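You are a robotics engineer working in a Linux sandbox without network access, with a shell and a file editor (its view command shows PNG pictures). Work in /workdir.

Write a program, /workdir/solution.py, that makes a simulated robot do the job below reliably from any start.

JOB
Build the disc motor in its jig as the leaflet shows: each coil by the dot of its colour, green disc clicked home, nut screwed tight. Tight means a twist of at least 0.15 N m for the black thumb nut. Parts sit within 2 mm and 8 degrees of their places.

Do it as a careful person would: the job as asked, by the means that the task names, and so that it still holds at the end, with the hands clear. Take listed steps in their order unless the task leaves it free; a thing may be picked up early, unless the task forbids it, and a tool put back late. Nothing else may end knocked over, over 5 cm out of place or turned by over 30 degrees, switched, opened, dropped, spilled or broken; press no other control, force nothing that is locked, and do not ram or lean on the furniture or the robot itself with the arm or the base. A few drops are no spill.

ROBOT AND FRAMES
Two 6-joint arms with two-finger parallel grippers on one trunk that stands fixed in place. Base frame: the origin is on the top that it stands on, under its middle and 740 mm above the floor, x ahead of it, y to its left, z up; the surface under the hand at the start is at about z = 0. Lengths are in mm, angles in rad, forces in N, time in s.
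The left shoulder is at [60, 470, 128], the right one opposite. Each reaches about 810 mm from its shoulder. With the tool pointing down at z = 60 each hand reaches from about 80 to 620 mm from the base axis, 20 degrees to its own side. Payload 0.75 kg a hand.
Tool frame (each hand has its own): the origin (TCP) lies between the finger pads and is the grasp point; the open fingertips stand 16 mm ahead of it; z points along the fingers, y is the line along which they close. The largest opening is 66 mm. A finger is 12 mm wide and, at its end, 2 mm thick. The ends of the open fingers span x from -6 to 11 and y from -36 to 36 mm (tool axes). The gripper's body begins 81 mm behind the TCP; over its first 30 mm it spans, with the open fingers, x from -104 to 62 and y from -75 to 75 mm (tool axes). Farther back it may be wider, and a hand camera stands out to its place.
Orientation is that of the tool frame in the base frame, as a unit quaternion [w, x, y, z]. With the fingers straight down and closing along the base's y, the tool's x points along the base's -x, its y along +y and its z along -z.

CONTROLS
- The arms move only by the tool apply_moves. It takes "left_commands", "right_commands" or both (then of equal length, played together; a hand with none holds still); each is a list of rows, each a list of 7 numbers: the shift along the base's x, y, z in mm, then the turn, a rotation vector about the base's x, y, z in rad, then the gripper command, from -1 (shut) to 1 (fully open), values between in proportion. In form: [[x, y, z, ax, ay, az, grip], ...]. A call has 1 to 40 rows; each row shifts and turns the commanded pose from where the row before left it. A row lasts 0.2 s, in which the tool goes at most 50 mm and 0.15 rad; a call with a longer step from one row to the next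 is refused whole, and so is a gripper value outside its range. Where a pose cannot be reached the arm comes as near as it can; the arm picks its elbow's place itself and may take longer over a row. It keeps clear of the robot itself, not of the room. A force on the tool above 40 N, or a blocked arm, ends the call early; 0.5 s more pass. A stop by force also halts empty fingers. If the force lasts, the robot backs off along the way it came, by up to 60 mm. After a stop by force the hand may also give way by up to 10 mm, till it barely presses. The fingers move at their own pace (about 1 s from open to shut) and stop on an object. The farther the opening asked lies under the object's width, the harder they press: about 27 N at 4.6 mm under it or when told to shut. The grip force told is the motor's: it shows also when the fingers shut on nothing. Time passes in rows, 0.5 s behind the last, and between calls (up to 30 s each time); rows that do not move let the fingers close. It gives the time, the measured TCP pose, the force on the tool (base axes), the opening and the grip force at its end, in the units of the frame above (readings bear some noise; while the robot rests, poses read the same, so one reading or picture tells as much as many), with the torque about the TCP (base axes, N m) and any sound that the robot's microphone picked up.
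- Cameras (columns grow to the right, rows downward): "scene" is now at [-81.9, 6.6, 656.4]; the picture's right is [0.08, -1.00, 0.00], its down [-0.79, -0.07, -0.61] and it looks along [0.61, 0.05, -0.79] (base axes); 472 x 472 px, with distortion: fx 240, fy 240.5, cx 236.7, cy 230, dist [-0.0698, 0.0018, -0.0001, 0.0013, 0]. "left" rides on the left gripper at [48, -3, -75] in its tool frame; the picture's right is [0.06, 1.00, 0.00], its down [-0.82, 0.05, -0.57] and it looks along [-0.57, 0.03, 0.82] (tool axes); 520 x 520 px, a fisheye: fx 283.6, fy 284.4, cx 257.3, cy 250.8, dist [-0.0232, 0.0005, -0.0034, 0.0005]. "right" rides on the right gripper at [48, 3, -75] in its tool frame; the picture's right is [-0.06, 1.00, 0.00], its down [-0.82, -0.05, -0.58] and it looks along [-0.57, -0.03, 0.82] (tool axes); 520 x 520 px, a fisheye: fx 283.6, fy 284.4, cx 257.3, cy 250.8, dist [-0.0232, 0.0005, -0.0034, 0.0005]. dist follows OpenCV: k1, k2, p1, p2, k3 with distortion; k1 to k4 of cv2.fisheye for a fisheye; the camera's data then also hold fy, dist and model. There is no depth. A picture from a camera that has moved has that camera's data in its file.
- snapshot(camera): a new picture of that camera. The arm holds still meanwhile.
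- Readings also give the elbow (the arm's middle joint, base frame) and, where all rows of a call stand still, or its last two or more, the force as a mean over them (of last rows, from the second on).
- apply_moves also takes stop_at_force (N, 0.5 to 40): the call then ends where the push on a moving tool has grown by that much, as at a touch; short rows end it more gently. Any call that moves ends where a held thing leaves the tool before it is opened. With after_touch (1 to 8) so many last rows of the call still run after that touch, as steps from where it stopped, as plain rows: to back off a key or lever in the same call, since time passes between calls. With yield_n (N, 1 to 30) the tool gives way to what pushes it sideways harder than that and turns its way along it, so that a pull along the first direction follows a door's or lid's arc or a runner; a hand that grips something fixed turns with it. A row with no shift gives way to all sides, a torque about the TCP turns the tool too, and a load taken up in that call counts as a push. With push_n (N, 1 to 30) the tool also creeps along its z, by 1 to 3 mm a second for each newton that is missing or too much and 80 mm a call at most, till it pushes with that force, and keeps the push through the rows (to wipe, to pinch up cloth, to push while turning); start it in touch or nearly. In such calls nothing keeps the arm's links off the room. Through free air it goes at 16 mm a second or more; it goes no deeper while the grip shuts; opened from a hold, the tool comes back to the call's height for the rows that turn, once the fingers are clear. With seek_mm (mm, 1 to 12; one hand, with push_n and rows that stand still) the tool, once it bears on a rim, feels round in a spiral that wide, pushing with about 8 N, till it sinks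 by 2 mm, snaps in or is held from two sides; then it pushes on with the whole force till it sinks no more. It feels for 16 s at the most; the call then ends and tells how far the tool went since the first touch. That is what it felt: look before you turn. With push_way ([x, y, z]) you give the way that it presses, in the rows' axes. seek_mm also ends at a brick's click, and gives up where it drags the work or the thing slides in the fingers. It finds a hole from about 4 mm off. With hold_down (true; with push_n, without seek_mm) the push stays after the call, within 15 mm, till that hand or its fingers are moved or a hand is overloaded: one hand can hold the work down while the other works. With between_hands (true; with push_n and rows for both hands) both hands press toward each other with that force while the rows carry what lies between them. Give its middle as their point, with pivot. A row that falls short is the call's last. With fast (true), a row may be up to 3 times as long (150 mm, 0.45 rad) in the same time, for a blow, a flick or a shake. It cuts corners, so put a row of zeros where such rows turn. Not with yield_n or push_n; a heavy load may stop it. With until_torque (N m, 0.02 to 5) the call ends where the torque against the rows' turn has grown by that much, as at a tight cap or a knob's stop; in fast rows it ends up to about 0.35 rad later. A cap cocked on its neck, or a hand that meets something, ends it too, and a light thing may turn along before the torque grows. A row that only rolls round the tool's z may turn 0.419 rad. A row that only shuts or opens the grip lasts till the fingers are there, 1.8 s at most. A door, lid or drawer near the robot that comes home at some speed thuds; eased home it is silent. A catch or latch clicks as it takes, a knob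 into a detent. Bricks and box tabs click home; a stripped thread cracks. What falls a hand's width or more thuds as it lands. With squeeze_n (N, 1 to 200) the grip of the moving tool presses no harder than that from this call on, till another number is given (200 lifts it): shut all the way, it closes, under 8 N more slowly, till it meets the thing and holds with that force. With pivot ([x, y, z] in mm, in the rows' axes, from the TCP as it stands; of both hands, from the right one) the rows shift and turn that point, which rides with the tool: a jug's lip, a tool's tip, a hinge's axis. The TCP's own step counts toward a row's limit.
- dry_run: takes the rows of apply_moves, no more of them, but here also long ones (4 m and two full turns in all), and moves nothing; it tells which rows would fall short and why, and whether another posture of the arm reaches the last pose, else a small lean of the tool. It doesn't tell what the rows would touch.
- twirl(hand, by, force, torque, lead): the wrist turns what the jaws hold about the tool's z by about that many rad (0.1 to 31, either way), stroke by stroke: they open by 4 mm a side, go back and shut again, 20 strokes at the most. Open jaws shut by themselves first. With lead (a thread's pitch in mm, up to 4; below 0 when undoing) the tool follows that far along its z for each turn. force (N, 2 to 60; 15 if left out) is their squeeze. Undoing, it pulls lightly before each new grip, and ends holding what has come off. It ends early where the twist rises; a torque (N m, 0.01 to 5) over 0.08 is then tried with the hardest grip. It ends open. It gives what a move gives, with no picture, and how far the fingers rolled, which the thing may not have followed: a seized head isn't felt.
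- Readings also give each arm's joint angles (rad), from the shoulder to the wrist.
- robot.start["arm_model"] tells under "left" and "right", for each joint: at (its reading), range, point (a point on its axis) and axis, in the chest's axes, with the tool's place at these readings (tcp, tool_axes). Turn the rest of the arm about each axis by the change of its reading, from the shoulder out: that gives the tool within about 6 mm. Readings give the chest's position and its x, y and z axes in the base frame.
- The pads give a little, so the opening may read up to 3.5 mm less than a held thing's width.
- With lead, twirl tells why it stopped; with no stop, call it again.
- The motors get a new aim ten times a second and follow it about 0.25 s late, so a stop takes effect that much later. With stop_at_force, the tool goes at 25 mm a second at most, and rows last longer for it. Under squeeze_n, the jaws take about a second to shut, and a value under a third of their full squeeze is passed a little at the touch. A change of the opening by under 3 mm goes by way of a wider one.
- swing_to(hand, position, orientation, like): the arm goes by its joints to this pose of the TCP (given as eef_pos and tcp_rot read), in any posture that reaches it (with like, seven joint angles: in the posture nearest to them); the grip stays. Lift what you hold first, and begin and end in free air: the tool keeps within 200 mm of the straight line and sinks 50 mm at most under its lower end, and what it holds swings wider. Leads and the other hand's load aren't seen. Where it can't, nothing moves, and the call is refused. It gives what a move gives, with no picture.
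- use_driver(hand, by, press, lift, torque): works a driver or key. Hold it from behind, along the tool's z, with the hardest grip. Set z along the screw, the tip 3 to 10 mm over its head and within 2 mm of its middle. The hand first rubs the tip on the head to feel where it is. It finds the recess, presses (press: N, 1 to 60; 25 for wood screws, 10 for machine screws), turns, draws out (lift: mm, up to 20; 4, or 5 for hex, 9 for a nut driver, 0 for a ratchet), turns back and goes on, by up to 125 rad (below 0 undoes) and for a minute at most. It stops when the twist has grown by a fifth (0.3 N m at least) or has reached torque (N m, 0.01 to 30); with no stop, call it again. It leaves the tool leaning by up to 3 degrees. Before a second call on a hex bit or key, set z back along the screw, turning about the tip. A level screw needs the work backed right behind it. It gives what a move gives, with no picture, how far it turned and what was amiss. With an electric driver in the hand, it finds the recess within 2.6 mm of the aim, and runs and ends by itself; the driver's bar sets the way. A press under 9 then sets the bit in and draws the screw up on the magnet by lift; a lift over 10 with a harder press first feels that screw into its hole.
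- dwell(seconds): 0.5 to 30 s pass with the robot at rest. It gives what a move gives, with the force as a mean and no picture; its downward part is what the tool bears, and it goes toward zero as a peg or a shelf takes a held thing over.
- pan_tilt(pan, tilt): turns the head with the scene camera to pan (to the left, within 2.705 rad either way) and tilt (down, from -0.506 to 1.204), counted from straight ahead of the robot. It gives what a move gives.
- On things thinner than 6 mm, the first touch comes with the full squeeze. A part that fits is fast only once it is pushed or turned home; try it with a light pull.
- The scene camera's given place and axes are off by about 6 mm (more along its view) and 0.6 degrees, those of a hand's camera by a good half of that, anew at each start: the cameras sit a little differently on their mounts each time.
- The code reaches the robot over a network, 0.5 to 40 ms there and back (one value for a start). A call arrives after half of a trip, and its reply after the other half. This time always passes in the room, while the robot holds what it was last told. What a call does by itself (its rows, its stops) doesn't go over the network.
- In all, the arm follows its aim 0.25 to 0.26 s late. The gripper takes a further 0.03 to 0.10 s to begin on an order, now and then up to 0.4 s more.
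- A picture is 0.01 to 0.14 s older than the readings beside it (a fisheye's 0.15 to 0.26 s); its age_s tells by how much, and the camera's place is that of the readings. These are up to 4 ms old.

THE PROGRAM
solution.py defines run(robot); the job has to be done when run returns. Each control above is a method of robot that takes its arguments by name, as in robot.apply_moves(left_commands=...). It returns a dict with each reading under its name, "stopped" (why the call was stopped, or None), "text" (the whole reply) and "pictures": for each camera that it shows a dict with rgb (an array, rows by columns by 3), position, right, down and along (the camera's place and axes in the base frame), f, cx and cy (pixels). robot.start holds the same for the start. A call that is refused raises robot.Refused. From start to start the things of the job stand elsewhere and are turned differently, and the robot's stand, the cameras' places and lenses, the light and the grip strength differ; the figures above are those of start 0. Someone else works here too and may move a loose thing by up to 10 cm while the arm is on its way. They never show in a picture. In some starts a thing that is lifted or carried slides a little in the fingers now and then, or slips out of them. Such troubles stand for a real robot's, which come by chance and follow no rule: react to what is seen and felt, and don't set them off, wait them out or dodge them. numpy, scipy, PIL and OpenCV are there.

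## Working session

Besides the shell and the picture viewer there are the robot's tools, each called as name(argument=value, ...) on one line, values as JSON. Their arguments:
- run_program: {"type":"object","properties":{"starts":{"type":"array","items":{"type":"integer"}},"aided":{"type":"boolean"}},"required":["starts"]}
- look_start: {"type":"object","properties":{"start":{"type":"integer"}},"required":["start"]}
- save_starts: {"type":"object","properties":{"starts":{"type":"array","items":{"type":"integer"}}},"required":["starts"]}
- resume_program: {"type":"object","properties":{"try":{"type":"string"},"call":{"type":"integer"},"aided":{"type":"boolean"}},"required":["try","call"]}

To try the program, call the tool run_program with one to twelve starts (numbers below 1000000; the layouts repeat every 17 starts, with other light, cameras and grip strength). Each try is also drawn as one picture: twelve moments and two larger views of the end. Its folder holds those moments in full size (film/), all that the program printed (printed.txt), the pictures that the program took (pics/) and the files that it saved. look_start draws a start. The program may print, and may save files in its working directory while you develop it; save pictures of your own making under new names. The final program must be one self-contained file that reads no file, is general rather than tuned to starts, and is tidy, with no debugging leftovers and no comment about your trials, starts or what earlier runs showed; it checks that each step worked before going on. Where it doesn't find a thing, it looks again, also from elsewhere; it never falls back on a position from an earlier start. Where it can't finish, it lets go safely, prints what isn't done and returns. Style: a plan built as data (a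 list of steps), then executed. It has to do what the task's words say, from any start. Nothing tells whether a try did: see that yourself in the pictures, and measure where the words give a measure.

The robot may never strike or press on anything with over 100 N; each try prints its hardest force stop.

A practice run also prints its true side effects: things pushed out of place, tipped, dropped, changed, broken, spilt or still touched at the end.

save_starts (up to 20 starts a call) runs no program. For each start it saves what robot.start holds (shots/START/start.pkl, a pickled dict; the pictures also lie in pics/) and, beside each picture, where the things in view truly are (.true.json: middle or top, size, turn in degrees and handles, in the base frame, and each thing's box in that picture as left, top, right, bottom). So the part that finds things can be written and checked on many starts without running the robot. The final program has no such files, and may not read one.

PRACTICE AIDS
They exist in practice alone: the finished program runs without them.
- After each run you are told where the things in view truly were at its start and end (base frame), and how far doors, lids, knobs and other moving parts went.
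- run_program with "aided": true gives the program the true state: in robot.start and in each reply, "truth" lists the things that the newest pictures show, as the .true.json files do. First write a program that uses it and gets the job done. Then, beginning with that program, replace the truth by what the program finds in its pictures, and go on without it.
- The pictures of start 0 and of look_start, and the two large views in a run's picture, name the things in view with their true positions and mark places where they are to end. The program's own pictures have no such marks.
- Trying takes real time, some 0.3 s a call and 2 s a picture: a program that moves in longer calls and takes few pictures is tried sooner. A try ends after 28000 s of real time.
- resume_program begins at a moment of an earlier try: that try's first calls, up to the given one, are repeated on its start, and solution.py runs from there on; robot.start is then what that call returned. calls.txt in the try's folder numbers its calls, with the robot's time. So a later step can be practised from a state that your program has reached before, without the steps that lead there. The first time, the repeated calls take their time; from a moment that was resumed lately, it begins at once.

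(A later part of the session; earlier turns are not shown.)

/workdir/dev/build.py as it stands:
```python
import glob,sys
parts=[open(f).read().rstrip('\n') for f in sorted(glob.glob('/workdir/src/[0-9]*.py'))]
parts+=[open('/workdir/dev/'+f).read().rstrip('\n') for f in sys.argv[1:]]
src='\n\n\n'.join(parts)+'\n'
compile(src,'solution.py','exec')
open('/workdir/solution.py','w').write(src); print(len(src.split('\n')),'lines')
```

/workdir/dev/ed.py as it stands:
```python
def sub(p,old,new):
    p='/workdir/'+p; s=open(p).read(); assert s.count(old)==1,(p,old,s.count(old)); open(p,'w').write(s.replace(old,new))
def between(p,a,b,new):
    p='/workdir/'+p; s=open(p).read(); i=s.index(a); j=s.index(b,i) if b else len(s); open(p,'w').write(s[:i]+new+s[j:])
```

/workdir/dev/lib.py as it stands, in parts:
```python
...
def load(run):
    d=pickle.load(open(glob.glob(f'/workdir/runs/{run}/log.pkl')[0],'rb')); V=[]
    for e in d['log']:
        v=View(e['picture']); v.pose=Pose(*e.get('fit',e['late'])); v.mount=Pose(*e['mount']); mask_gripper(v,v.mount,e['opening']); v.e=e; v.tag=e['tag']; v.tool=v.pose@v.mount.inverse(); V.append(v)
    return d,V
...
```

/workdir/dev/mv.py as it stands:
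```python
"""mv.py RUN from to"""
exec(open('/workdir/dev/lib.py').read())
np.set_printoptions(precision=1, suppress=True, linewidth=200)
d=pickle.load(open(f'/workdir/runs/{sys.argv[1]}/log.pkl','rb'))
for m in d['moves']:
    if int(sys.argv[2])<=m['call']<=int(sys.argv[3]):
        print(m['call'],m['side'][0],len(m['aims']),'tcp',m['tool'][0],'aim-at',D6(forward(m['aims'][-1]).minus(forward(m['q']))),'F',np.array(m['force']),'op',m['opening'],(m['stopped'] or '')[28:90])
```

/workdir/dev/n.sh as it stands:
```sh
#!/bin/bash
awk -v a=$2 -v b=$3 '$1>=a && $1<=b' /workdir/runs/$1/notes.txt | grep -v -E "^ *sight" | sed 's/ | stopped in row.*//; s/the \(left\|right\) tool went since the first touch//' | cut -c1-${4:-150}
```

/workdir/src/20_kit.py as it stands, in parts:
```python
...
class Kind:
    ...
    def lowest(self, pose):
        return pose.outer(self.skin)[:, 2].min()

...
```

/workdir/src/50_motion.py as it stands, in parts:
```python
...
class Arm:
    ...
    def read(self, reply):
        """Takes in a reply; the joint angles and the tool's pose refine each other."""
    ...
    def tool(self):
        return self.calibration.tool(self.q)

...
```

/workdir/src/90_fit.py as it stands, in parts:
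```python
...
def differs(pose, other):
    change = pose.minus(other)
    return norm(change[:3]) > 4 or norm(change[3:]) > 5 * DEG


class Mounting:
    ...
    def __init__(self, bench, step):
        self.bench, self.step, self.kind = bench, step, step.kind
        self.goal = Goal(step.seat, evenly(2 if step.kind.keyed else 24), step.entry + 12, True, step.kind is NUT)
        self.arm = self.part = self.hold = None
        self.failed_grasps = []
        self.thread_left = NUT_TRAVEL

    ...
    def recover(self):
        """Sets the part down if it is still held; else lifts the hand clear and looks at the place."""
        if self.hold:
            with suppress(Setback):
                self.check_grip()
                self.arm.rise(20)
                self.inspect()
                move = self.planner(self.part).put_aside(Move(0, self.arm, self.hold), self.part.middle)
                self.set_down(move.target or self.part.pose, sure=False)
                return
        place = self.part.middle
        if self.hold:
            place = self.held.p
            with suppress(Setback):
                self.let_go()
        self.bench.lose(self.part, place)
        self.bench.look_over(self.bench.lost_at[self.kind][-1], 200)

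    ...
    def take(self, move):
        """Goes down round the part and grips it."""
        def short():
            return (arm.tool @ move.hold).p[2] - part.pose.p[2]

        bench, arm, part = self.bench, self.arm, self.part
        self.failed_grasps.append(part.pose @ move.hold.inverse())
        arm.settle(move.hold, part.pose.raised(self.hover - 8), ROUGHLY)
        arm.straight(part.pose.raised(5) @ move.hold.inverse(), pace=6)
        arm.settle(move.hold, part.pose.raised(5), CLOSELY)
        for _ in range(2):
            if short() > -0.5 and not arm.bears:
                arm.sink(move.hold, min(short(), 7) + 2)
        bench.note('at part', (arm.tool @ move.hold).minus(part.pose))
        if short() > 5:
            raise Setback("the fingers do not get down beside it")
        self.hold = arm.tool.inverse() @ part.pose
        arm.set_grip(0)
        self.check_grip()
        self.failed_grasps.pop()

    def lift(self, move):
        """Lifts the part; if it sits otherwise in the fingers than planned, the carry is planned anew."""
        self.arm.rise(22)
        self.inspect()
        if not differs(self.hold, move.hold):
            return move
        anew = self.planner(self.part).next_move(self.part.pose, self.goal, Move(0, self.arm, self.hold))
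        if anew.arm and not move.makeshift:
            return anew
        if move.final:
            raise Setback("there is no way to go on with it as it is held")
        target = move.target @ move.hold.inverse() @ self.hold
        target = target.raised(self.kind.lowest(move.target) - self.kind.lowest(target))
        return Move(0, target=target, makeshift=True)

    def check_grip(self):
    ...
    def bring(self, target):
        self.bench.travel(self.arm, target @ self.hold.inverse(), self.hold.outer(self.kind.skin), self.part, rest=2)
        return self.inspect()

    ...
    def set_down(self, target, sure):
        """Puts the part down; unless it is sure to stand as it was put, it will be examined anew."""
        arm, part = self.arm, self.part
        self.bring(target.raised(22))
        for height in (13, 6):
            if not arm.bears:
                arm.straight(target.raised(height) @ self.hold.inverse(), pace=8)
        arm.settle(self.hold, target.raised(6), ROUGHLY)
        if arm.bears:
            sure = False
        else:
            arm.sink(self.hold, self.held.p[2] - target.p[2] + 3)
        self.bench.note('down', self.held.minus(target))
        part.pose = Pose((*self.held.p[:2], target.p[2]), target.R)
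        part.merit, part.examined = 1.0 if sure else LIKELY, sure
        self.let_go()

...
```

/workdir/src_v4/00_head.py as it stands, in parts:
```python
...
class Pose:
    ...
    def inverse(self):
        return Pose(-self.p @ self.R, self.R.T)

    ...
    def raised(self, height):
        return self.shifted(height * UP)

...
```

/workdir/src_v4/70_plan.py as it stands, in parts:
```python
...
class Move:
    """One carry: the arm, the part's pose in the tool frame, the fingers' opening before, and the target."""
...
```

View /workdir/pics/m1.png

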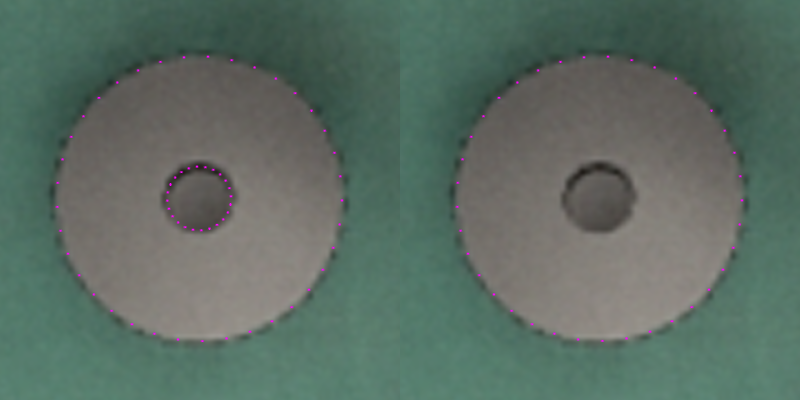

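```bash
cd /workdir && python - <<'E'
exec(open('dev/ed.py').read())
sub('src/90_fit.py','''        target = move.target @ move.hold.inverse() @ self.hold
        target = target.raised(self.kind.lowest(move.target) - self.kind.lowest(target))
        return Move(0, target=target, makeshift=True)
''','''        return Move(0, target=self.after_slide(move.target, move.hold), makeshift=True)

    def after_slide(self, target, hold):
        """Where the part comes down if the hand makes for the target as it would have with an earlier hold."""
        pose = target @ hold.inverse() @ self.hold
        return pose.raised(self.kind.lowest(target) - self.kind.lowest(pose))
''')
sub('src/90_fit.py','''        arm, part = self.arm, self.part
        self.bring(target.raised(22))
''','''        arm, part, hold = self.arm, self.part, self.hold
        self.bring(target.raised(22))
        if differs(self.hold, hold):
            target, sure = self.after_slide(target, hold), False
''')
sub('src/90_fit.py','self.set_down(move.target or self.part.pose, sure=False)','self.set_down(move.target or self.after_slide(self.part.pose, self.first_hold), sure=False)')
sub('src/90_fit.py','self.arm = self.part = self.hold = None','self.arm = self.part = self.hold = self.first_hold = None')
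sub('src/90_fit.py','        self.hold = arm.tool.inverse() @ part.pose\n','        self.hold = self.first_hold = arm.tool.inverse() @ part.pose\n')
E
python dev/resume.py 032_start48; python dev/x1.py 032_start48; cat > dev/two.py <<'E'
STEPS = 1
E
```

```text
{41: 0, 81: 0, 106: 1, 130: 2, 146: 2, 175: 3}
032_start48 79 red coil 0.00 0 -> red coil [  6. 233.  27.] 92 -74 0.56 4s
032_start48 209 red coil 0.00 0 -> red coil [ 1. 40. 35.] 179 11 0.55 6s
032_start48 213 red coil 0.00 0 -> nut [ 1. 46. 31.] 180 -121 0.46 9s
032_start48 219 red coil 0.00 0 -> red coil [ 1. 39. 35.] 179 -10 0.36 6s
032_start48 247 red coil 0.00 0 -> red coil [ 1. 39. 35.] 179 9 0.37 7s
032_start48 253 red coil 0.00 0 -> nut [ 0. 39. 37.] 149 2 0.39 8s
```

```bash
cd /workdir && python dev/resume.py 032_start48 175 two.py
```

```text
2088 lines
```

resume_program(try="032_start48", call=206)

```text
start 48: the program ran to its end; ended at 573 s after 102 calls; force stops 2, the hardest at 70 N; side effects: none; picture: runs/033_start48/film.png
truly, at the start (base frame, mm): red motor coil middle [445.0, 32.0, 25.0], turned 116.0 degrees; yellow motor coil middle [249.0, 96.0, 25.0], turned 46.0 degrees; blue motor coil middle [359.0, 45.0, 25.0], turned -90.0 degrees; red motor coil middle [374.0, 87.0, 25.0], turned 165.0 degrees; yellow motor coil middle [241.0, -19.0, 25.0], turned -111.0 degrees; blue motor coil middle [480.0, 107.0, 25.0], turned 67.0 degrees; steel thrust bearing middle [414.0, 220.0, 5.0], turned -79.0 degrees; motor rotor middle [374.0, -308.0, 32.0], turned 169.0 degrees; brass collar middle [200.0, 118.0, 5.0], turned -4.0 degrees; green contact disc middle [209.0, -227.0, 19.0], turned 117.0 degrees; black thumb nut middle [457.0, 173.0, 22.0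], turned -26.0 degrees; blue work shirt middle [326.0, 388.0, 44.0], its own corners (two of the hem, then the upper outer ends) [[233.0, 380.0, 3.0], [336.0, 405.0, 2.0], [245.0, 264.0, 12.0], [258.0, 447.0, 1.0]], the middle of its top edge [434.0, 356.0, 5.0], 12% lying open; motor stator middle [359.0, -75.0, 58.0], turned -90.0 degrees; motor board middle [359.0, -75.0, 12.0], turned -90.0 degrees; motor leaflet middle [617.0, -36.0, 133.0], turned -91.0 degrees
truly, at the end (base frame, mm): red motor coil middle [360.0, -116.0, 35.0], turned 90.0 degrees; yellow motor coil middle [249.0, 96.0, 25.0], turned 46.0 degrees; blue motor coil middle [394.0, -56.0, 35.0], turned -150.0 degrees; red motor coil middle [359.0, -36.0, 35.0], turned 90.0 degrees; yellow motor coil middle [394.0, -96.0, 35.0], turned -30.0 degrees; blue motor coil middle [480.0, 107.0, 25.0], turned 67.0 degrees; steel thrust bearing middle [414.0, 220.0, 5.0], turned -79.0 degrees; motor rotor middle [374.0, -308.0, 32.0], turned 169.0 degrees; brass collar middle [200.0, 118.0, 5.0], turned -4.0 degrees; green contact disc middle [209.0, -227.0, 19.0], turned 117.0 degrees; black thumb nut middle [457.0, 173.0, 22.0], turned -26.0 degrees; motor stator middle [360.0, -76.0, 58.0], turned -90.0 degrees; motor board middle [359.0, -75.0, 12.0], turned -90.0 degrees; blue work shirt middle [326.0, 388.0, 44.0], its own corners (two of the hem, then the upper outer ends) [[233.0, 380.0, 3.0], [336.0, 405.0, 2.0], [245.0, 264.0, 12.0], [258.0, 447.0, 1.0]], the middle of its top edge [434.0, 356.0, 5.0], 12% lying open; motor leaflet middle [617.0, -36.0, 133.0], turned -91.0 degrees
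854 s; 1 the left arm was stopped on it ; seeks 0
```

```bash
cd /workdir && dev/n.sh 033_start48 0 110; python dev/mv.py 033_start48 0 12; python - <<'E'
import pickle
d=pickle.load(open('runs/033_start48/log.pkl','rb'))
for m in d['moves']:
    if m['stopped']: print(m['call'],m['stopped'][:200])
E
```

```text
  0 STEP red coil 514
  0 == red coil left 13.33 slant 40.34 True [  6.2 233.3  26.9] [ 0. 40. 25.]
  1 SETBACK the left arm was stopped on its way
  20 seen red coil [ 1.4 40.1 34.5] 0.24 0.49 False
  24 seen red coil [ 1.4 39.8 34.5] 179.6 0.53 True
  24 == red coil left 14.91 slant 137.74 False [ 1.4 39.8 34.5] [-110.   60.   27.]
  27 hover [-0.9 -0.2 -0.5 -0.1  0.1 -0.4] 0.71
  35 at part [ 1.7 -2.5  1.8 -1.1  1.2  0.5]
  38 held [-0.7 -0.7 -0.6  0.  -0.1 -2.1] 0.66 22.9
  40 held [ 0.5 -0.4 -0.   0.   0.4  1. ] 0.75 22.9
  43 down [-0.  -0.7  2.3  0.1 -0.1 -0.2]
  50 seen red coil [-103.9   71.3   26.7] 90.26 0.6 True
  50 == red coil left 7.45 slant 66.26 False [-103.9   71.3   26.7] [-110.   60.   15.]
  52 hover [-1.   0.2 -0.4  2.2 -2.1  1.8] 0.47
  56 at part [ 0.6 -0.3  0.5  0.3 -0.2  0.2]
  59 held [-0.3 -0.6 -0.4  0.   0.2 -3.1] 0.56 22.9
  61 held [ 0.3 -1.  -2.1 -0.  -0.1 -0.9] 0.57 22.9
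  64 down [-0.6 -2.2  1.7  0.5 -0.9 -1.4]
  72 seen red coil [-108.4   60.4   24.5] 0.56 0.78 True
  72 == red coil right 0.62 slant 0.0 True [-108.4   60.4   24.5] [ 0. 40. 25.]
  74 hover [-0.3 -0.1  0.3 -0.   0.2 -0.1] 0.78
  81 at part [-0.4  1.3  0.1  0.2  0.  -0. ]
  84 held [-0.4 -0.8  0.1  0.  -0.2  0.3] 0.82 22.9
  86 held [ 0.1 -0.  -0.1  0.1 -0.1 -0. ] 0.81 22.9
  94 settled [ 0.  -0.5 22.1 -0.6  0.4  0.1]
  94    at [ 0.  -0.5 22.1 -0.6  0.4  0.1]
  95    at [ 0.6  0.3 12.3 -1.   0.5  0.2]
  96    at [ 0.3  0.2  2.9 -0.4  0.3 -0.4]
  98 held [-0.1  0.1 -0.8 -0.  -0.4 -0.3] 0.81 22.9
  98    at [-0.4 -0.9  0.8 -0.4  0.4 -0.2]
  102 check [ 0.3 -0.3 -0.2  0.2  0.  -0.4] 0.76
1 l 22 tcp [-11.4  21.1  64.5] aim-at [-100.4  495.6  -18.3   25.7  -41.8   -9. ] F [-1.5  2.3  0.8] op 45.4 ): the force on the tool passed its limit at 46 N (the reading
2 l 12 tcp [-37.2 277.2 117.5] aim-at [-1.2  3.8  1.1  0.2  0.2 -0.7] F [ 2.4 -2.5 -0.6] op 66.0 
4 l 4 tcp [-32.5 273.  105.9] aim-at [ 2.2 -0.2  0.1 -0.3 -0.1  0.2] F [-3.2  2.3 -0.2] op 66.0 
6 l 11 tcp [-49.  232.9 109.2] aim-at [-1.5 -1.6 -3.6 -0.2  0.3  0.3] F [-1.4  3.4 -0.3] op 66.0 
8 l 13 tcp [ 54.2 311.9 117. ] aim-at [ 0.7  0.3 -3.2  0.1 -0.1 -0.2] F [-3.9  2.6 -1.2] op 66.0 
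10 l 10 tcp [-125.3  323.2  120.6] aim-at [-1.9 -2.1 -2.6  0.1 -0.4 -0.7] F [ 1.6 -2.3  0. ] op 66.0 
12 l 12 tcp [ 64.3 172.7 114.4] aim-at [ 4.4  2.5 -1.9 -0.1 -0.3  0.6] F [-4.1  4.1 -0.3] op 66.0 
1 stopped in row 10 (left hand): the force on the tool passed its limit at 46 N (the readings are from after the stop); the commanded pose is now the measured one
17 stopped in row 13 (right hand): the force on the tool passed its limit at 70 N (the readings are from after the stop); the commanded pose is now the measured one
```

```bash
cd /workdir && python dev/build.py log.py
```

```text
2069 lines
```

run_program(starts=[102,103,104,105,106,107,108,109,111,112,113,114])

```text
start 102: the program ran to its end; ended at 731 s after 437 calls; force stops 0; side effects: none; picture: runs/034_start102/film.png
truly, at the start (base frame, mm): red motor coil middle [470.0, 120.0, 25.0], turned 106.0 degrees; yellow motor coil middle [316.0, 190.0, 25.0], turned -45.0 degrees; blue motor coil middle [359.0, 145.0, 25.0], turned -90.0 degrees; red motor coil middle [359.0, 205.0, 25.0], turned -90.0 degrees; yellow motor coil middle [261.0, 52.0, 25.0], turned -68.0 degrees; blue motor coil middle [403.0, 206.0, 25.0], turned -55.0 degrees; steel thrust bearing middle [248.0, 160.0, 20.0], turned -72.0 degrees; motor rotor middle [452.0, -203.0, 32.0], turned -172.0 degrees; green contact disc middle [251.0, -198.0, 22.0], turned -104.0 degrees; black thumb nut middle [452.0, 278.0, 22.0], turned -37.0 degrees; motor stator middle [359.0, 25.0, 58.0], turned -90.0 degrees; motor board middle [359.0, 25.0, 12.0], turned -90.0 degrees; blue work shirt middle [325.0, 488.0, 44.0], its own corners (two of the hem, then the upper outer ends) [[233.0, 480.0, 3.0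], [336.0, 506.0, 2.0], [245.0, 364.0, 12.0], [258.0, 547.0, 1.0]], the middle of its top edge [434.0, 456.0, 5.0], 12% lying open; motor leaflet middle [629.0, 25.0, 133.0], turned -90.0 degrees
truly, at the end (base frame, mm): red motor coil middle [359.0, -15.0, 35.0], turned 90.0 degrees; blue motor coil middle [324.0, 6.0, 35.0], turned -150.0 degrees; yellow motor coil middle [393.0, 5.0, 35.0], turned 151.0 degrees; motor rotor middle [358.0, 26.0, 65.0], turned -158.0 degrees; brass collar middle [359.0, 25.0, 87.0], turned 148.0 degrees; green contact disc middle [359.0, 25.0, 51.0], turned 178.0 degrees; black thumb nut middle [359.0, 25.0, 99.0], turned -74.0 degrees; grey work shirt middle [338.0, -421.0, 46.0], its own corners (two of the hem, then the upper outer ends) [[433.0, -463.0, 2.0], [404.0, -445.0, 2.0], [435.0, -381.0, 31.0], [433.0, -394.0, 4.0]], the middle of its top edge [280.0, -399.0, 80.0], 12% lying open; blue work shirt middle [325.0, 488.0, 44.0], its own corners (two of the hem, then the upper outer ends) [[233.0, 480.0, 3.0], [336.0, 506.0, 2.0], [245.0, 364.0, 12.0], [258.0, 547.0, 1.0]], the middle of its top edge [434.0, 456.0, 5.0], 12% lying open
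The motor is built and its nut is tight.
1838 s; 225 it is not between the finger ; seeks 6

start 103: the program ran to its end; ended at 826 s after 474 calls; force stops 0; side effects: none; picture: runs/034_start103/film.png
truly, at the start (base frame, mm): red motor coil middle [429.0, 45.0, 25.0], turned -90.0 degrees; yellow motor coil middle [250.0, 120.0, 25.0], turned 80.0 degrees; blue motor coil middle [383.0, 58.0, 25.0], turned -108.0 degrees; red motor coil middle [308.0, 138.0, 25.0], turned 105.0 degrees; yellow motor coil middle [231.0, 9.0, 25.0], turned -82.0 degrees; blue motor coil middle [429.0, 105.0, 25.0], turned -90.0 degrees; steel thrust bearing middle [404.0, 210.0, 12.0], turned -174.0 degrees; motor rotor middle [366.0, -245.0, 33.0], turned 94.0 degrees; brass collar middle [521.0, -32.0, 5.0], turned -166.0 degrees; green contact disc middle [189.0, -260.0, 16.0], turned -139.0 degrees; black thumb nut middle [447.0, 219.0, 7.0], turned 6.0 degrees; motor stator middle [359.0, -75.0, 58.0], turned -90.0 degrees; motor board middle [359.0, -75.0, 12.0], turned -90.0 degrees; blue work shirt middle [325.0, 388.0, 44.0], its own corners (two of the hem, then the upper outer ends) [[233.0, 380.0, 3.0], [336.0, 406.0, 2.0], [245.0, 264.0, 12.0], [258.0, 447.0, 1.0]], the middle of its top edge [434.0, 356.0, 5.0], 12% lying open; motor leaflet middle [629.0, -75.0, 133.0], turned -90.0 degrees
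truly, at the end (base frame, mm): red motor coil middle [359.0, -115.0, 35.0], turned -90.0 degrees; yellow motor coil middle [324.0, -55.0, 35.0], turned 150.0 degrees; yellow motor coil middle [393.0, -95.0, 35.0], turned 150.0 degrees; blue motor coil middle [324.0, -95.0, 35.0], turned -151.0 degrees; motor rotor middle [359.0, -75.0, 65.0], turned 108.0 degrees; brass collar middle [359.0, -75.0, 87.0], turned -134.0 degrees; green contact disc middle [359.0, -75.0, 51.0], turned -51.0 degrees; black thumb nut middle [359.0, -75.0, 99.0], turned -21.0 degrees; blue work shirt middle [325.0, 388.0, 44.0], its own corners (two of the hem, then the upper outer ends) [[233.0, 380.0, 3.0], [336.0, 406.0, 2.0], [245.0, 264.0, 12.0], [258.0, 447.0, 1.0]], the middle of its top edge [434.0, 356.0, 5.0], 12% lying open; grey work shirt middle [338.0, -521.0, 46.0], its own corners (two of the hem, then the upper outer ends) [[433.0, -563.0, 2.0], [404.0, -545.0, 2.0], [435.0, -481.0, 31.0], [433.0, -494.0, 4.0]], the middle of its top edge [280.0, -499.0, 80.0], 12% lying open; motor stator middle [359.0, -75.0, 58.0], turned -90.0 degrees; motor board middle [359.0, -75.0, 12.0], turned -90.0 degrees
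The motor is built and its nut is tight.
1889 s; 116 it slid in the fingers; 274 it is not between the finger ; seeks 5

start 104: the program ran to its end; ended at 872 s after 479 calls; force stops 0; side effects: none; picture: runs/034_start104/film.png
truly, at the start (base frame, mm): red motor coil middle [407.0, 62.0, 25.0], turned -13.0 degrees; yellow motor coil middle [302.0, 82.0, 25.0], turned 94.0 degrees; blue motor coil middle [329.0, 33.0, 25.0], turned -170.0 degrees; red motor coil middle [330.0, 124.0, 25.0], turned 95.0 degrees; yellow motor coil middle [196.0, 47.0, 12.0], turned -100.0 degrees; blue motor coil middle [429.0, 105.0, 25.0], turned -90.0 degrees; steel thrust bearing middle [204.0, -140.0, 5.0], turned 62.0 degrees; motor rotor middle [456.0, -307.0, 32.0], turned -87.0 degrees; brass collar middle [202.0, -9.0, 5.0], turned 146.0 degrees; green contact disc middle [287.0, -240.0, 22.0], turned -90.0 degrees; black thumb nut middle [429.0, 170.0, 22.0], turned -90.0 degrees; motor stator middle [359.0, -75.0, 58.0], turned -90.0 degrees; motor board middle [359.0, -75.0, 12.0], turned -90.0 degrees; blue work shirt middle [325.0, 388.0, 44.0], its own corners (two of the hem, then the upper outer ends) [[233.0, 380.0, 3.0], [336.0, 406.0, 2.0], [245.0, 264.0, 12.0], [258.0, 447.0, 1.0]], the middle of its top edge [434.0, 356.0, 5.0], 12% lying open; motor leaflet middle [626.0, -7.0, 133.0], turned -91.0 degrees; grey work shirt middle [338.0, -521.0, 46.0], its own corners (two of the hem, then the upper outer ends) [[433.0, -563.0, 2.0], [404.0, -545.0, 2.0], [435.0, -481.0, 31.0], [433.0, -494.0, 4.0]], the middle of its top edge [280.0, -499.0, 80.0], 12% lying open
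truly, at the end (base frame, mm): yellow motor coil middle [393.0, -96.0, 35.0], turned -30.0 degrees; red motor coil middle [359.0, -115.0, 35.0], turned 90.0 degrees; yellow motor coil middle [324.0, -55.0, 35.0], turned -30.0 degrees; blue motor coil middle [324.0, -96.0, 35.0], turned -151.0 degrees; motor rotor middle [358.0, -76.0, 65.0], turned -56.0 degrees; brass collar middle [358.0, -76.0, 87.0], turned -155.0 degrees; green contact disc middle [359.0, -75.0, 51.0], turned -75.0 degrees; black thumb nut middle [359.0, -75.0, 99.0], turned -128.0 degrees; blue work shirt middle [325.0, 388.0, 44.0], its own corners (two of the hem, then the upper outer ends) [[233.0, 380.0, 3.0], [336.0, 406.0, 2.0], [245.0, 264.0, 12.0], [258.0, 447.0, 1.0]], the middle of its top edge [434.0, 356.0, 5.0], 12% lying open; grey work shirt middle [338.0, -521.0, 46.0], its own corners (two of the hem, then the upper outer ends) [[433.0, -563.0, 2.0], [404.0, -545.0, 2.0], [435.0, -481.0, 31.0], [433.0, -494.0, 4.0]], the middle of its top edge [280.0, -499.0, 80.0], 12% lying open; motor stator middle [359.0, -75.0, 58.0], turned -90.0 degrees
The motor is built and its nut is tight.
1976 s; 76 it is no longer where it was  ; seeks 3

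start 105: the program ran to its end; ended at 900 s after 503 calls; force stops 0; side effects: none; picture: runs/034_start105/film.png
truly, at the start (base frame, mm): red motor coil middle [423.0, -2.0, 25.0], turned -94.0 degrees; yellow motor coil middle [256.0, 116.0, 25.0], turned -70.0 degrees; blue motor coil middle [321.0, 32.0, 25.0], turned 96.0 degrees; red motor coil middle [312.0, 82.0, 25.0], turned 136.0 degrees; yellow motor coil middle [177.0, 46.0, 25.0], turned 142.0 degrees; blue motor coil middle [357.0, 137.0, 25.0], turned 31.0 degrees; steel thrust bearing middle [171.0, 114.0, 20.0], turned 27.0 degrees; motor rotor middle [378.0, -306.0, 32.0], turned -138.0 degrees; brass collar middle [215.0, -1.0, 20.0], turned -35.0 degrees; green contact disc middle [179.0, -284.0, 22.0], turned 101.0 degrees; black thumb nut middle [427.0, 172.0, 22.0], turned -147.0 degrees; motor stator middle [309.0, -75.0, 58.0], turned -90.0 degrees; motor board middle [309.0, -75.0, 12.0], turned -90.0 degrees; blue work shirt middle [276.0, 387.0, 44.0], its own corners (two of the hem, then the upper outer ends) [[183.0, 380.0, 3.0], [286.0, 406.0, 2.0], [195.0, 264.0, 13.0], [208.0, 447.0, 1.0]], the middle of its top edge [384.0, 356.0, 5.0], 12% lying open; motor leaflet middle [579.0, -51.0, 133.0], turned -92.0 degrees
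truly, at the end (base frame, mm): red motor coil middle [297.0, -72.0, 43.0], turned -175.0 degrees; yellow motor coil middle [354.0, -32.0, 43.0], turned -115.0 degrees; blue motor coil middle [360.0, -101.0, 43.0], turned 125.0 degrees; yellow motor coil middle [320.0, -104.0, 43.0], turned 65.0 degrees; blue motor coil middle [314.0, -35.0, 43.0], turned -54.0 degrees; motor rotor middle [337.0, -68.0, 73.0], turned 168.0 degrees; brass collar middle [337.0, -68.0, 95.0], turned -72.0 degrees; green contact disc middle [337.0, -68.0, 59.0], turned 76.0 degrees; black thumb nut middle [337.0, -68.0, 113.0], turned 31.0 degrees; blue work shirt middle [276.0, 387.0, 44.0], its own corners (two of the hem, then the upper outer ends) [[183.0, 380.0, 3.0], [286.0, 406.0, 2.0], [195.0, 264.0, 13.0], [208.0, 447.0, 1.0]], the middle of its top edge [384.0, 356.0, 5.0], 12% lying open; grey work shirt middle [288.0, -521.0, 46.0], its own corners (two of the hem, then the upper outer ends) [[383.0, -563.0, 2.0], [354.0, -545.0, 2.0], [385.0, -481.0, 31.0], [383.0, -494.0, 4.0]], the middle of its top edge [230.0, -499.0, 80.0], 12% lying open; motor stator middle [337.0, -68.0, 66.0], turned -175.0 degrees; motor board middle [309.0, -75.0, 12.0], turned -90.0 degrees
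Stopped at the nut: no loose nut is to be seen.
Not done: nut
2038 s; 140 it slid in the fingers; 374 it slid in the fingers; 437 it does not tighten ; seeks 4

start 106: the program ran to its end; ended at 1341 s after 651 calls; force stops 0; side effects: none; picture: runs/034_start106/film.png
truly, at the start (base frame, mm): red motor coil middle [393.0, 59.0, 25.0], turned 73.0 degrees; yellow motor coil middle [199.0, 126.0, 25.0], turned -18.0 degrees; blue motor coil middle [309.0, 45.0, 25.0], turned -90.0 degrees; red motor coil middle [268.0, 179.0, 25.0], turned 159.0 degrees; yellow motor coil middle [154.0, 41.0, 16.0], turned -179.0 degrees; blue motor coil middle [398.0, 108.0, 25.0], turned -18.0 degrees; steel thrust bearing middle [140.0, -140.0, 5.0], turned -13.0 degrees; motor rotor middle [375.0, -303.0, 33.0], turned -164.0 degrees; brass collar middle [249.0, 95.0, 20.0], turned -6.0 degrees; green contact disc middle [192.0, -285.0, 22.0], turned -69.0 degrees; black thumb nut middle [352.0, 237.0, 7.0], turned 15.0 degrees; motor stator middle [309.0, -75.0, 58.0], turned -90.0 degrees; motor board middle [309.0, -75.0, 12.0], turned -90.0 degrees; blue work shirt middle [276.0, 388.0, 44.0], its own corners (two of the hem, then the upper outer ends) [[183.0, 380.0, 3.0], [286.0, 406.0, 2.0], [195.0, 264.0, 12.0], [208.0, 447.0, 1.0]], the middle of its top edge [384.0, 356.0, 5.0], 12% lying open; motor leaflet middle [575.0, -86.0, 133.0], turned -92.0 degrees
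truly, at the end (base frame, mm): red motor coil middle [308.0, -114.0, 35.0], turned 96.0 degrees; yellow motor coil middle [343.0, -94.0, 35.0], turned 147.0 degrees; red motor coil middle [308.0, -34.0, 35.0], turned 90.0 degrees; yellow motor coil middle [274.0, -54.0, 35.0], turned 150.0 degrees; blue motor coil middle [274.0, -94.0, 35.0], turned 30.0 degrees; motor rotor middle [309.0, -74.0, 65.0], turned -134.0 degrees; brass collar middle [308.0, -75.0, 87.0], turned -16.0 degrees; green contact disc middle [309.0, -74.0, 51.0], turned -6.0 degrees; black thumb nut middle [309.0, -74.0, 99.0], turned 105.0 degrees; blue work shirt middle [276.0, 388.0, 44.0], its own corners (two of the hem, then the upper outer ends) [[183.0, 380.0, 3.0], [286.0, 406.0, 2.0], [195.0, 264.0, 12.0], [208.0, 447.0, 1.0]], the middle of its top edge [384.0, 356.0, 5.0], 12% lying open; grey work shirt middle [288.0, -521.0, 46.0], its own corners (two of the hem, then the upper outer ends) [[383.0, -563.0, 2.0], [354.0, -545.0, 2.0], [385.0, -481.0, 31.0], [383.0, -494.0, 4.0]], the middle of its top edge [230.0, -499.0, 80.0], 12% lying open; motor stator middle [309.0, -74.0, 58.0], turned -90.0 degrees; motor board middle [309.0, -75.0, 12.0], turned -90.0 degrees
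The motor is built and its nut is tight.
2644 s; 93 it is no longer where it was ; 144 it slid in the fingers; 312 it slid in the fingers ; seeks 7

start 107: the program ran to its end; ended at 768 s after 438 calls; force stops 0; side effects: none; picture: runs/034_start107/film.png
truly, at the start (base frame, mm): red motor coil middle [454.0, 8.0, 25.0], turned -164.0 degrees; yellow motor coil middle [228.0, 140.0, 25.0], turned -174.0 degrees; blue motor coil middle [379.0, 36.0, 25.0], turned 17.0 degrees; red motor coil middle [332.0, 97.0, 25.0], turned 162.0 degrees; yellow motor coil middle [289.0, 45.0, 25.0], turned -90.0 degrees; blue motor coil middle [404.0, 81.0, 25.0], turned -109.0 degrees; steel thrust bearing middle [475.0, 161.0, 20.0], turned 3.0 degrees; motor rotor middle [353.0, -268.0, 32.0], turned 81.0 degrees; brass collar middle [198.0, 187.0, 5.0], turned -141.0 degrees; green contact disc middle [202.0, -235.0, 18.0], turned -89.0 degrees; black thumb nut middle [472.0, 246.0, 7.0], turned -71.0 degrees; motor stator middle [359.0, -75.0, 58.0], turned -90.0 degrees; blue work shirt middle [325.0, 388.0, 44.0], its own corners (two of the hem, then the upper outer ends) [[233.0, 380.0, 3.0], [336.0, 406.0, 2.0], [245.0, 264.0, 12.0], [258.0, 447.0, 1.0]], the middle of its top edge [434.0, 356.0, 5.0], 12% lying open; motor board middle [359.0, -75.0, 12.0], turned -90.0 degrees; motor leaflet middle [622.0, -78.0, 133.0], turned -87.0 degrees
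truly, at the end (base frame, mm): red motor coil middle [358.0, -115.0, 35.0], turned -90.0 degrees; blue motor coil middle [324.0, -96.0, 35.0], turned 30.0 degrees; yellow motor coil middle [393.0, -95.0, 35.0], turned -30.0 degrees; motor rotor middle [359.0, -75.0, 65.0], turned 78.0 degrees; brass collar middle [358.0, -75.0, 87.0], turned 134.0 degrees; green contact disc middle [358.0, -75.0, 51.0], turned 1.0 degrees; black thumb nut middle [358.0, -75.0, 99.0], turned -119.0 degrees; blue work shirt middle [325.0, 388.0, 44.0], its own corners (two of the hem, then the upper outer ends) [[233.0, 380.0, 3.0], [336.0, 406.0, 2.0], [245.0, 264.0, 12.0], [258.0, 447.0, 1.0]], the middle of its top edge [434.0, 356.0, 5.0], 12% lying open; grey work shirt middle [338.0, -521.0, 46.0], its own corners (two of the hem, then the upper outer ends) [[433.0, -563.0, 2.0], [404.0, -545.0, 2.0], [435.0, -481.0, 31.0], [433.0, -494.0, 4.0]], the middle of its top edge [280.0, -499.0, 80.0], 12% lying open; motor stator middle [358.0, -75.0, 58.0], turned -90.0 degrees; motor board middle [359.0, -75.0, 12.0], turned -90.0 degrees
The motor is built and its nut is tight.
1849 s;  ; seeks 4

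start 108: the program ran to its end; ended at 637 s after 307 calls; force stops 0; side effects: none; picture: runs/034_start108/film.png
truly, at the start (base frame, mm): red motor coil middle [429.0, 45.0, 25.0], turned -90.0 degrees; yellow motor coil middle [322.0, 92.0, 25.0], turned -58.0 degrees; blue motor coil middle [359.0, 45.0, 25.0], turned -90.0 degrees; red motor coil middle [382.0, 125.0, 25.0], turned -14.0 degrees; yellow motor coil middle [235.0, 60.0, 25.0], turned 4.0 degrees; blue motor coil middle [472.0, 84.0, 25.0], turned -170.0 degrees; steel thrust bearing middle [233.0, 193.0, 20.0], turned 71.0 degrees; motor rotor middle [195.0, -34.0, 27.0], turned 78.0 degrees; brass collar middle [518.0, 204.0, 5.0], turned 122.0 degrees; green contact disc middle [337.0, -269.0, 22.0], turned -147.0 degrees; black thumb nut middle [461.0, 153.0, 22.0], turned -172.0 degrees; motor stator middle [359.0, -75.0, 58.0], turned -90.0 degrees; motor board middle [359.0, -75.0, 12.0], turned -90.0 degrees; blue work shirt middle [325.0, 388.0, 44.0], its own corners (two of the hem, then the upper outer ends) [[233.0, 380.0, 3.0], [336.0, 406.0, 2.0], [245.0, 264.0, 12.0], [258.0, 447.0, 1.0]], the middle of its top edge [434.0, 356.0, 5.0], 12% lying open; motor leaflet middle [615.0, -104.0, 133.0], turned -90.0 degrees
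truly, at the end (base frame, mm): red motor coil middle [359.0, -115.0, 35.0], turned -90.0 degrees; yellow motor coil middle [324.0, -55.0, 35.0], turned -31.0 degrees; blue motor coil middle [394.0, -55.0, 35.0], turned -150.0 degrees; red motor coil middle [359.0, -35.0, 35.0], turned -90.0 degrees; yellow motor coil middle [393.0, -95.0, 35.0], turned 150.0 degrees; blue motor coil middle [185.0, -18.0, 29.0], turned -172.0 degrees; steel thrust bearing middle [233.0, 193.0, 20.0], turned 71.0 degrees; motor rotor middle [188.0, -50.0, 26.0], turned 94.0 degrees; brass collar middle [518.0, 204.0, 5.0], turned 122.0 degrees; green contact disc middle [337.0, -269.0, 22.0], turned -147.0 degrees; black thumb nut middle [461.0, 153.0, 22.0], turned -172.0 degrees; blue work shirt middle [325.0, 388.0, 44.0], its own corners (two of the hem, then the upper outer ends) [[233.0, 380.0, 3.0], [336.0, 406.0, 2.0], [245.0, 264.0, 12.0], [258.0, 447.0, 1.0]], the middle of its top edge [434.0, 356.0, 5.0], 12% lying open; grey work shirt middle [338.0, -521.0, 46.0], its own corners (two of the hem, then the upper outer ends) [[433.0, -563.0, 2.0], [404.0, -545.0, 2.0], [435.0, -481.0, 31.0], [433.0, -494.0, 4.0]], the middle of its top edge [280.0, -499.0, 80.0], 12% lying open; motor stator middle [359.0, -75.0, 58.0], turned -90.0 degrees; motor board middle [359.0, -75.0, 12.0], turned -90.0 degrees
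Stopped at the blue coil: no loose blue coil is to be seen.
Not done: blue coil, green disc, bearing, rotor, collar, nut
1507 s; 126 it slid in the fingers ; seeks 3

start 109: the program ran to its end; ended at 735 s after 439 calls; force stops 0; side effects: none; picture: runs/034_start109/film.png
truly, at the start (base frame, mm): red motor coil middle [409.0, 14.0, 25.0], turned 50.0 degrees; yellow motor coil middle [204.0, 129.0, 25.0], turned 90.0 degrees; blue motor coil middle [355.0, 45.0, 25.0], turned -173.0 degrees; red motor coil middle [286.0, 102.0, 25.0], turned 57.0 degrees; yellow motor coil middle [211.0, -3.0, 25.0], turned 77.0 degrees; blue motor coil middle [428.0, 122.0, 25.0], turned 155.0 degrees; steel thrust bearing middle [187.0, -45.0, 20.0], turned 89.0 degrees; motor rotor middle [381.0, -240.0, 32.0], turned -90.0 degrees; brass collar middle [225.0, 177.0, 20.0], turned -15.0 degrees; green contact disc middle [173.0, -242.0, 22.0], turned -108.0 degrees; black thumb nut middle [382.0, 194.0, 22.0], turned 47.0 degrees; motor stator middle [309.0, -75.0, 58.0], turned -90.0 degrees; motor board middle [309.0, -75.0, 12.0], turned -90.0 degrees; motor leaflet middle [569.0, -73.0, 133.0], turned -88.0 degrees; blue work shirt middle [276.0, 388.0, 44.0], its own corners (two of the hem, then the upper outer ends) [[183.0, 380.0, 3.0], [286.0, 405.0, 2.0], [195.0, 264.0, 12.0], [208.0, 447.0, 1.0]], the middle of its top edge [384.0, 356.0, 5.0], 12% lying open
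truly, at the end (base frame, mm): red motor coil middle [309.0, -115.0, 35.0], turned 90.0 degrees; yellow motor coil middle [343.0, -95.0, 35.0], turned 150.0 degrees; red motor coil middle [309.0, -35.0, 35.0], turned 90.0 degrees; yellow motor coil middle [274.0, -56.0, 35.0], turned -30.0 degrees; blue motor coil middle [274.0, -96.0, 35.0], turned 30.0 degrees; motor rotor middle [308.0, -75.0, 65.0], turned -60.0 degrees; brass collar middle [309.0, -75.0, 87.0], turned -92.0 degrees; green contact disc middle [309.0, -76.0, 51.0], turned -48.0 degrees; black thumb nut middle [309.0, -76.0, 99.0], turned 10.0 degrees; blue work shirt middle [276.0, 388.0, 44.0], its own corners (two of the hem, then the upper outer ends) [[183.0, 380.0, 3.0], [286.0, 405.0, 2.0], [195.0, 264.0, 12.0], [208.0, 447.0, 1.0]], the middle of its top edge [384.0, 356.0, 5.0], 12% lying open; grey work shirt middle [288.0, -521.0, 46.0], its own corners (two of the hem, then the upper outer ends) [[383.0, -563.0, 2.0], [354.0, -545.0, 2.0], [385.0, -482.0, 31.0], [383.0, -494.0, 4.0]], the middle of its top edge [230.0, -499.0, 80.0], 12% lying open; motor stator middle [309.0, -76.0, 58.0], turned -90.0 degrees; motor board middle [309.0, -75.0, 12.0], turned -90.0 degrees
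The motor is built and its nut is tight.
1763 s;  ; seeks 5

start 111: the program ran to its end; ended at 814 s after 470 calls; force stops 0; side effects: none; picture: runs/034_start111/film.png
truly, at the start (base frame, mm): red motor coil middle [453.0, 16.0, 25.0], turned 88.0 degrees; yellow motor coil middle [258.0, 103.0, 25.0], turned 88.0 degrees; blue motor coil middle [340.0, 79.0, 25.0], turned 123.0 degrees; red motor coil middle [305.0, 149.0, 25.0], turned -33.0 degrees; yellow motor coil middle [244.0, -19.0, 25.0], turned 122.0 degrees; blue motor coil middle [454.0, 128.0, 25.0], turned -73.0 degrees; steel thrust bearing middle [456.0, 65.0, 20.0], turned -2.0 degrees; motor rotor middle [431.0, -240.0, 32.0], turned -90.0 degrees; brass collar middle [208.0, 103.0, 5.0], turned 165.0 degrees; green contact disc middle [245.0, -289.0, 22.0], turned 176.0 degrees; black thumb nut middle [394.0, 168.0, 22.0], turned 162.0 degrees; motor stator middle [359.0, -75.0, 58.0], turned -90.0 degrees; motor board middle [359.0, -75.0, 12.0], turned -90.0 degrees; blue work shirt middle [326.0, 388.0, 44.0], its own corners (two of the hem, then the upper outer ends) [[233.0, 380.0, 3.0], [336.0, 405.0, 2.0], [245.0, 264.0, 12.0], [258.0, 447.0, 1.0]], the middle of its top edge [434.0, 356.0, 5.0], 12% lying open; motor leaflet middle [627.0, -53.0, 133.0], turned -87.0 degrees; grey work shirt middle [338.0, -521.0, 46.0], its own corners (two of the hem, then the upper outer ends) [[433.0, -563.0, 2.0], [404.0, -545.0, 2.0], [435.0, -482.0, 31.0], [433.0, -494.0, 4.0]], the middle of its top edge [280.0, -499.0, 80.0], 12% lying open
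truly, at the end (base frame, mm): red motor coil middle [359.0, -116.0, 35.0], turned 90.0 degrees; yellow motor coil middle [393.0, -95.0, 35.0], turned -30.0 degrees; blue motor coil middle [324.0, -95.0, 35.0], turned -150.0 degrees; motor rotor middle [359.0, -75.0, 65.0], turned -60.0 degrees; brass collar middle [359.0, -76.0, 87.0], turned 104.0 degrees; green contact disc middle [359.0, -76.0, 51.0], turned 86.0 degrees; black thumb nut middle [359.0, -76.0, 99.0], turned 100.0 degrees; blue work shirt middle [326.0, 388.0, 44.0], its own corners (two of the hem, then the upper outer ends) [[233.0, 380.0, 3.0], [336.0, 405.0, 2.0], [245.0, 264.0, 12.0], [258.0, 447.0, 1.0]], the middle of its top edge [434.0, 356.0, 5.0], 12% lying open; grey work shirt middle [338.0, -521.0, 46.0], its own corners (two of the hem, then the upper outer ends) [[433.0, -563.0, 2.0], [404.0, -545.0, 2.0], [435.0, -482.0, 31.0], [433.0, -494.0, 4.0]], the middle of its top edge [280.0, -499.0, 80.0], 12% lying open; motor stator middle [359.0, -76.0, 58.0], turned -90.0 degrees; motor board middle [359.0, -75.0, 12.0], turned -90.0 degrees
The motor is built and its nut is tight.
1978 s; 199 it slid in the fingers ; seeks 5

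start 112: the program ran to its end; ended at 789 s after 438 calls; force stops 0; side effects: none; picture: runs/034_start112/film.png
truly, at the start (base frame, mm): red motor coil middle [371.0, 63.0, 25.0], turned 85.0 degrees; yellow motor coil middle [228.0, 90.0, 25.0], turned -105.0 degrees; blue motor coil middle [313.0, 69.0, 25.0], turned -54.0 degrees; red motor coil middle [314.0, 138.0, 25.0], turned 82.0 degrees; yellow motor coil middle [193.0, -5.0, 10.0], turned 116.0 degrees; blue motor coil middle [424.0, 135.0, 25.0], turned -150.0 degrees; steel thrust bearing middle [254.0, 179.0, 20.0], turned -11.0 degrees; motor rotor middle [434.0, -313.0, 32.0], turned -87.0 degrees; brass collar middle [471.0, -57.0, 20.0], turned 151.0 degrees; green contact disc middle [202.0, -208.0, 18.0], turned -46.0 degrees; black thumb nut middle [401.0, 197.0, 22.0], turned 87.0 degrees; motor stator middle [359.0, -75.0, 58.0], turned -90.0 degrees; motor board middle [359.0, -75.0, 12.0], turned -90.0 degrees; blue work shirt middle [326.0, 388.0, 44.0], its own corners (two of the hem, then the upper outer ends) [[233.0, 380.0, 3.0], [336.0, 405.0, 2.0], [245.0, 264.0, 12.0], [258.0, 447.0, 1.0]], the middle of its top edge [434.0, 356.0, 5.0], 12% lying open; motor leaflet middle [631.0, -91.0, 133.0], turned -88.0 degrees
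truly, at the end (base frame, mm): red motor coil middle [359.0, -116.0, 35.0], turned 90.0 degrees; yellow motor coil middle [394.0, -95.0, 35.0], turned -30.0 degrees; blue motor coil middle [324.0, -96.0, 35.0], turned -150.0 degrees; motor rotor middle [359.0, -76.0, 65.0], turned -45.0 degrees; brass collar middle [359.0, -75.0, 87.0], turned 150.0 degrees; green contact disc middle [359.0, -75.0, 51.0], turned -56.0 degrees; black thumb nut middle [359.0, -75.0, 99.0], turned 53.0 degrees; blue work shirt middle [326.0, 388.0, 44.0], its own corners (two of the hem, then the upper outer ends) [[233.0, 380.0, 3.0], [336.0, 405.0, 2.0], [245.0, 264.0, 12.0], [258.0, 447.0, 1.0]], the middle of its top edge [434.0, 356.0, 5.0], 12% lying open; grey work shirt middle [338.0, -521.0, 46.0], its own corners (two of the hem, then the upper outer ends) [[433.0, -563.0, 2.0], [404.0, -545.0, 2.0], [435.0, -482.0, 31.0], [433.0, -494.0, 4.0]], the middle of its top edge [280.0, -499.0, 80.0], 12% lying open; motor stator middle [359.0, -75.0, 58.0], turned -90.0 degrees; motor board middle [359.0, -75.0, 12.0], turned -90.0 degrees
The motor is built and its nut is tight.
1892 s;  ; seeks 3

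start 113: the program ran to its end; ended at 896 s after 526 calls; force stops 0; side effects: none; picture: runs/034_start113/film.png
truly, at the start (base frame, mm): red motor coil middle [462.0, -41.0, 25.0], turned 4.0 degrees; yellow motor coil middle [289.0, 105.0, 25.0], turned -90.0 degrees; blue motor coil middle [359.0, 45.0, 25.0], turned -90.0 degrees; red motor coil middle [359.0, 105.0, 25.0], turned -90.0 degrees; yellow motor coil middle [197.0, -1.0, 13.0], turned -83.0 degrees; blue motor coil middle [451.0, 60.0, 25.0], turned 51.0 degrees; steel thrust bearing middle [191.0, 60.0, 5.0], turned 56.0 degrees; motor rotor middle [434.0, -254.0, 34.0], turned 11.0 degrees; brass collar middle [333.0, 147.0, 20.0], turned -2.0 degrees; green contact disc middle [250.0, -299.0, 22.0], turned -172.0 degrees; black thumb nut middle [459.0, 169.0, 22.0], turned -5.0 degrees; motor stator middle [359.0, -75.0, 58.0], turned -90.0 degrees; motor board middle [359.0, -75.0, 12.0], turned -90.0 degrees; blue work shirt middle [325.0, 388.0, 44.0], its own corners (two of the hem, then the upper outer ends) [[233.0, 380.0, 3.0], [336.0, 406.0, 2.0], [245.0, 264.0, 12.0], [258.0, 447.0, 1.0]], the middle of its top edge [434.0, 356.0, 5.0], 12% lying open; motor leaflet middle [619.0, -78.0, 133.0], turned -90.0 degrees
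truly, at the end (base frame, mm): red motor coil middle [359.0, -115.0, 35.0], turned 90.0 degrees; yellow motor coil middle [394.0, -95.0, 35.0], turned -29.0 degrees; blue motor coil middle [324.0, -96.0, 35.0], turned 31.0 degrees; motor rotor middle [359.0, -75.0, 65.0], turned 45.0 degrees; brass collar middle [359.0, -75.0, 87.0], turned 26.0 degrees; green contact disc middle [359.0, -76.0, 51.0], turned -68.0 degrees; black thumb nut middle [359.0, -76.0, 99.0], turned -15.0 degrees; blue work shirt middle [325.0, 388.0, 44.0], its own corners (two of the hem, then the upper outer ends) [[233.0, 380.0, 3.0], [336.0, 406.0, 2.0], [245.0, 264.0, 12.0], [258.0, 447.0, 1.0]], the middle of its top edge [434.0, 356.0, 5.0], 12% lying open; grey work shirt middle [338.0, -521.0, 46.0], its own corners (two of the hem, then the upper outer ends) [[433.0, -563.0, 2.0], [404.0, -545.0, 2.0], [435.0, -481.0, 31.0], [433.0, -494.0, 4.0]], the middle of its top edge [280.0, -499.0, 80.0], 12% lying open; motor stator middle [359.0, -76.0, 58.0], turned -90.0 degrees; motor board middle [359.0, -75.0, 12.0], turned -90.0 degrees
The motor is built and its nut is tight.
2051 s; 130 it slid in the fingers ; seeks 1

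start 114: the program ran to its end; ended at 830 s after 485 calls; force stops 0; side effects: none; picture: runs/034_start114/film.png
truly, at the start (base frame, mm): red motor coil middle [460.0, 83.0, 25.0], turned -177.0 degrees; yellow motor coil middle [277.0, 139.0, 25.0], turned -163.0 degrees; blue motor coil middle [359.0, 95.0, 25.0], turned -90.0 degrees; red motor coil middle [371.0, 168.0, 25.0], turned 34.0 degrees; yellow motor coil middle [255.0, 75.0, 25.0], turned -169.0 degrees; blue motor coil middle [429.0, 155.0, 25.0], turned -90.0 degrees; steel thrust bearing middle [483.0, 304.0, 5.0], turned 16.0 degrees; motor rotor middle [444.0, -184.0, 34.0], turned 156.0 degrees; brass collar middle [229.0, 136.0, 20.0], turned -23.0 degrees; green contact disc middle [232.0, -246.0, 22.0], turned 27.0 degrees; black thumb nut middle [462.0, 204.0, 22.0], turned -157.0 degrees; motor stator middle [359.0, -25.0, 58.0], turned -90.0 degrees; motor board middle [359.0, -25.0, 12.0], turned -90.0 degrees; blue work shirt middle [325.0, 438.0, 44.0], its own corners (two of the hem, then the upper outer ends) [[233.0, 430.0, 3.0], [336.0, 456.0, 2.0], [245.0, 314.0, 12.0], [258.0, 497.0, 1.0]], the middle of its top edge [434.0, 406.0, 5.0], 12% lying open; motor leaflet middle [629.0, -25.0, 133.0], turned -90.0 degrees
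truly, at the end (base frame, mm): red motor coil middle [359.0, -66.0, 35.0], turned 90.0 degrees; blue motor coil middle [324.0, -45.0, 35.0], turned -150.0 degrees; red motor coil middle [358.0, 14.0, 35.0], turned -90.0 degrees; yellow motor coil middle [393.0, -46.0, 35.0], turned -30.0 degrees; motor rotor middle [359.0, -26.0, 65.0], turned -174.0 degrees; brass collar middle [358.0, -25.0, 87.0], turned 20.0 degrees; green contact disc middle [359.0, -25.0, 51.0], turned 164.0 degrees; black thumb nut middle [359.0, -25.0, 99.0], turned -147.0 degrees; blue work shirt middle [325.0, 438.0, 44.0], its own corners (two of the hem, then the upper outer ends) [[233.0, 430.0, 3.0], [336.0, 456.0, 2.0], [245.0, 314.0, 12.0], [258.0, 497.0, 1.0]], the middle of its top edge [434.0, 406.0, 5.0], 12% lying open; grey work shirt middle [338.0, -471.0, 46.0], its own corners (two of the hem, then the upper outer ends) [[433.0, -513.0, 2.0], [404.0, -495.0, 2.0], [435.0, -431.0, 31.0], [433.0, -444.0, 4.0]], the middle of its top edge [280.0, -449.0, 80.0], 12% lying open
The motor is built and its nut is tight.
1903 s; 134 it slid in the fingers ; seeks 5
```

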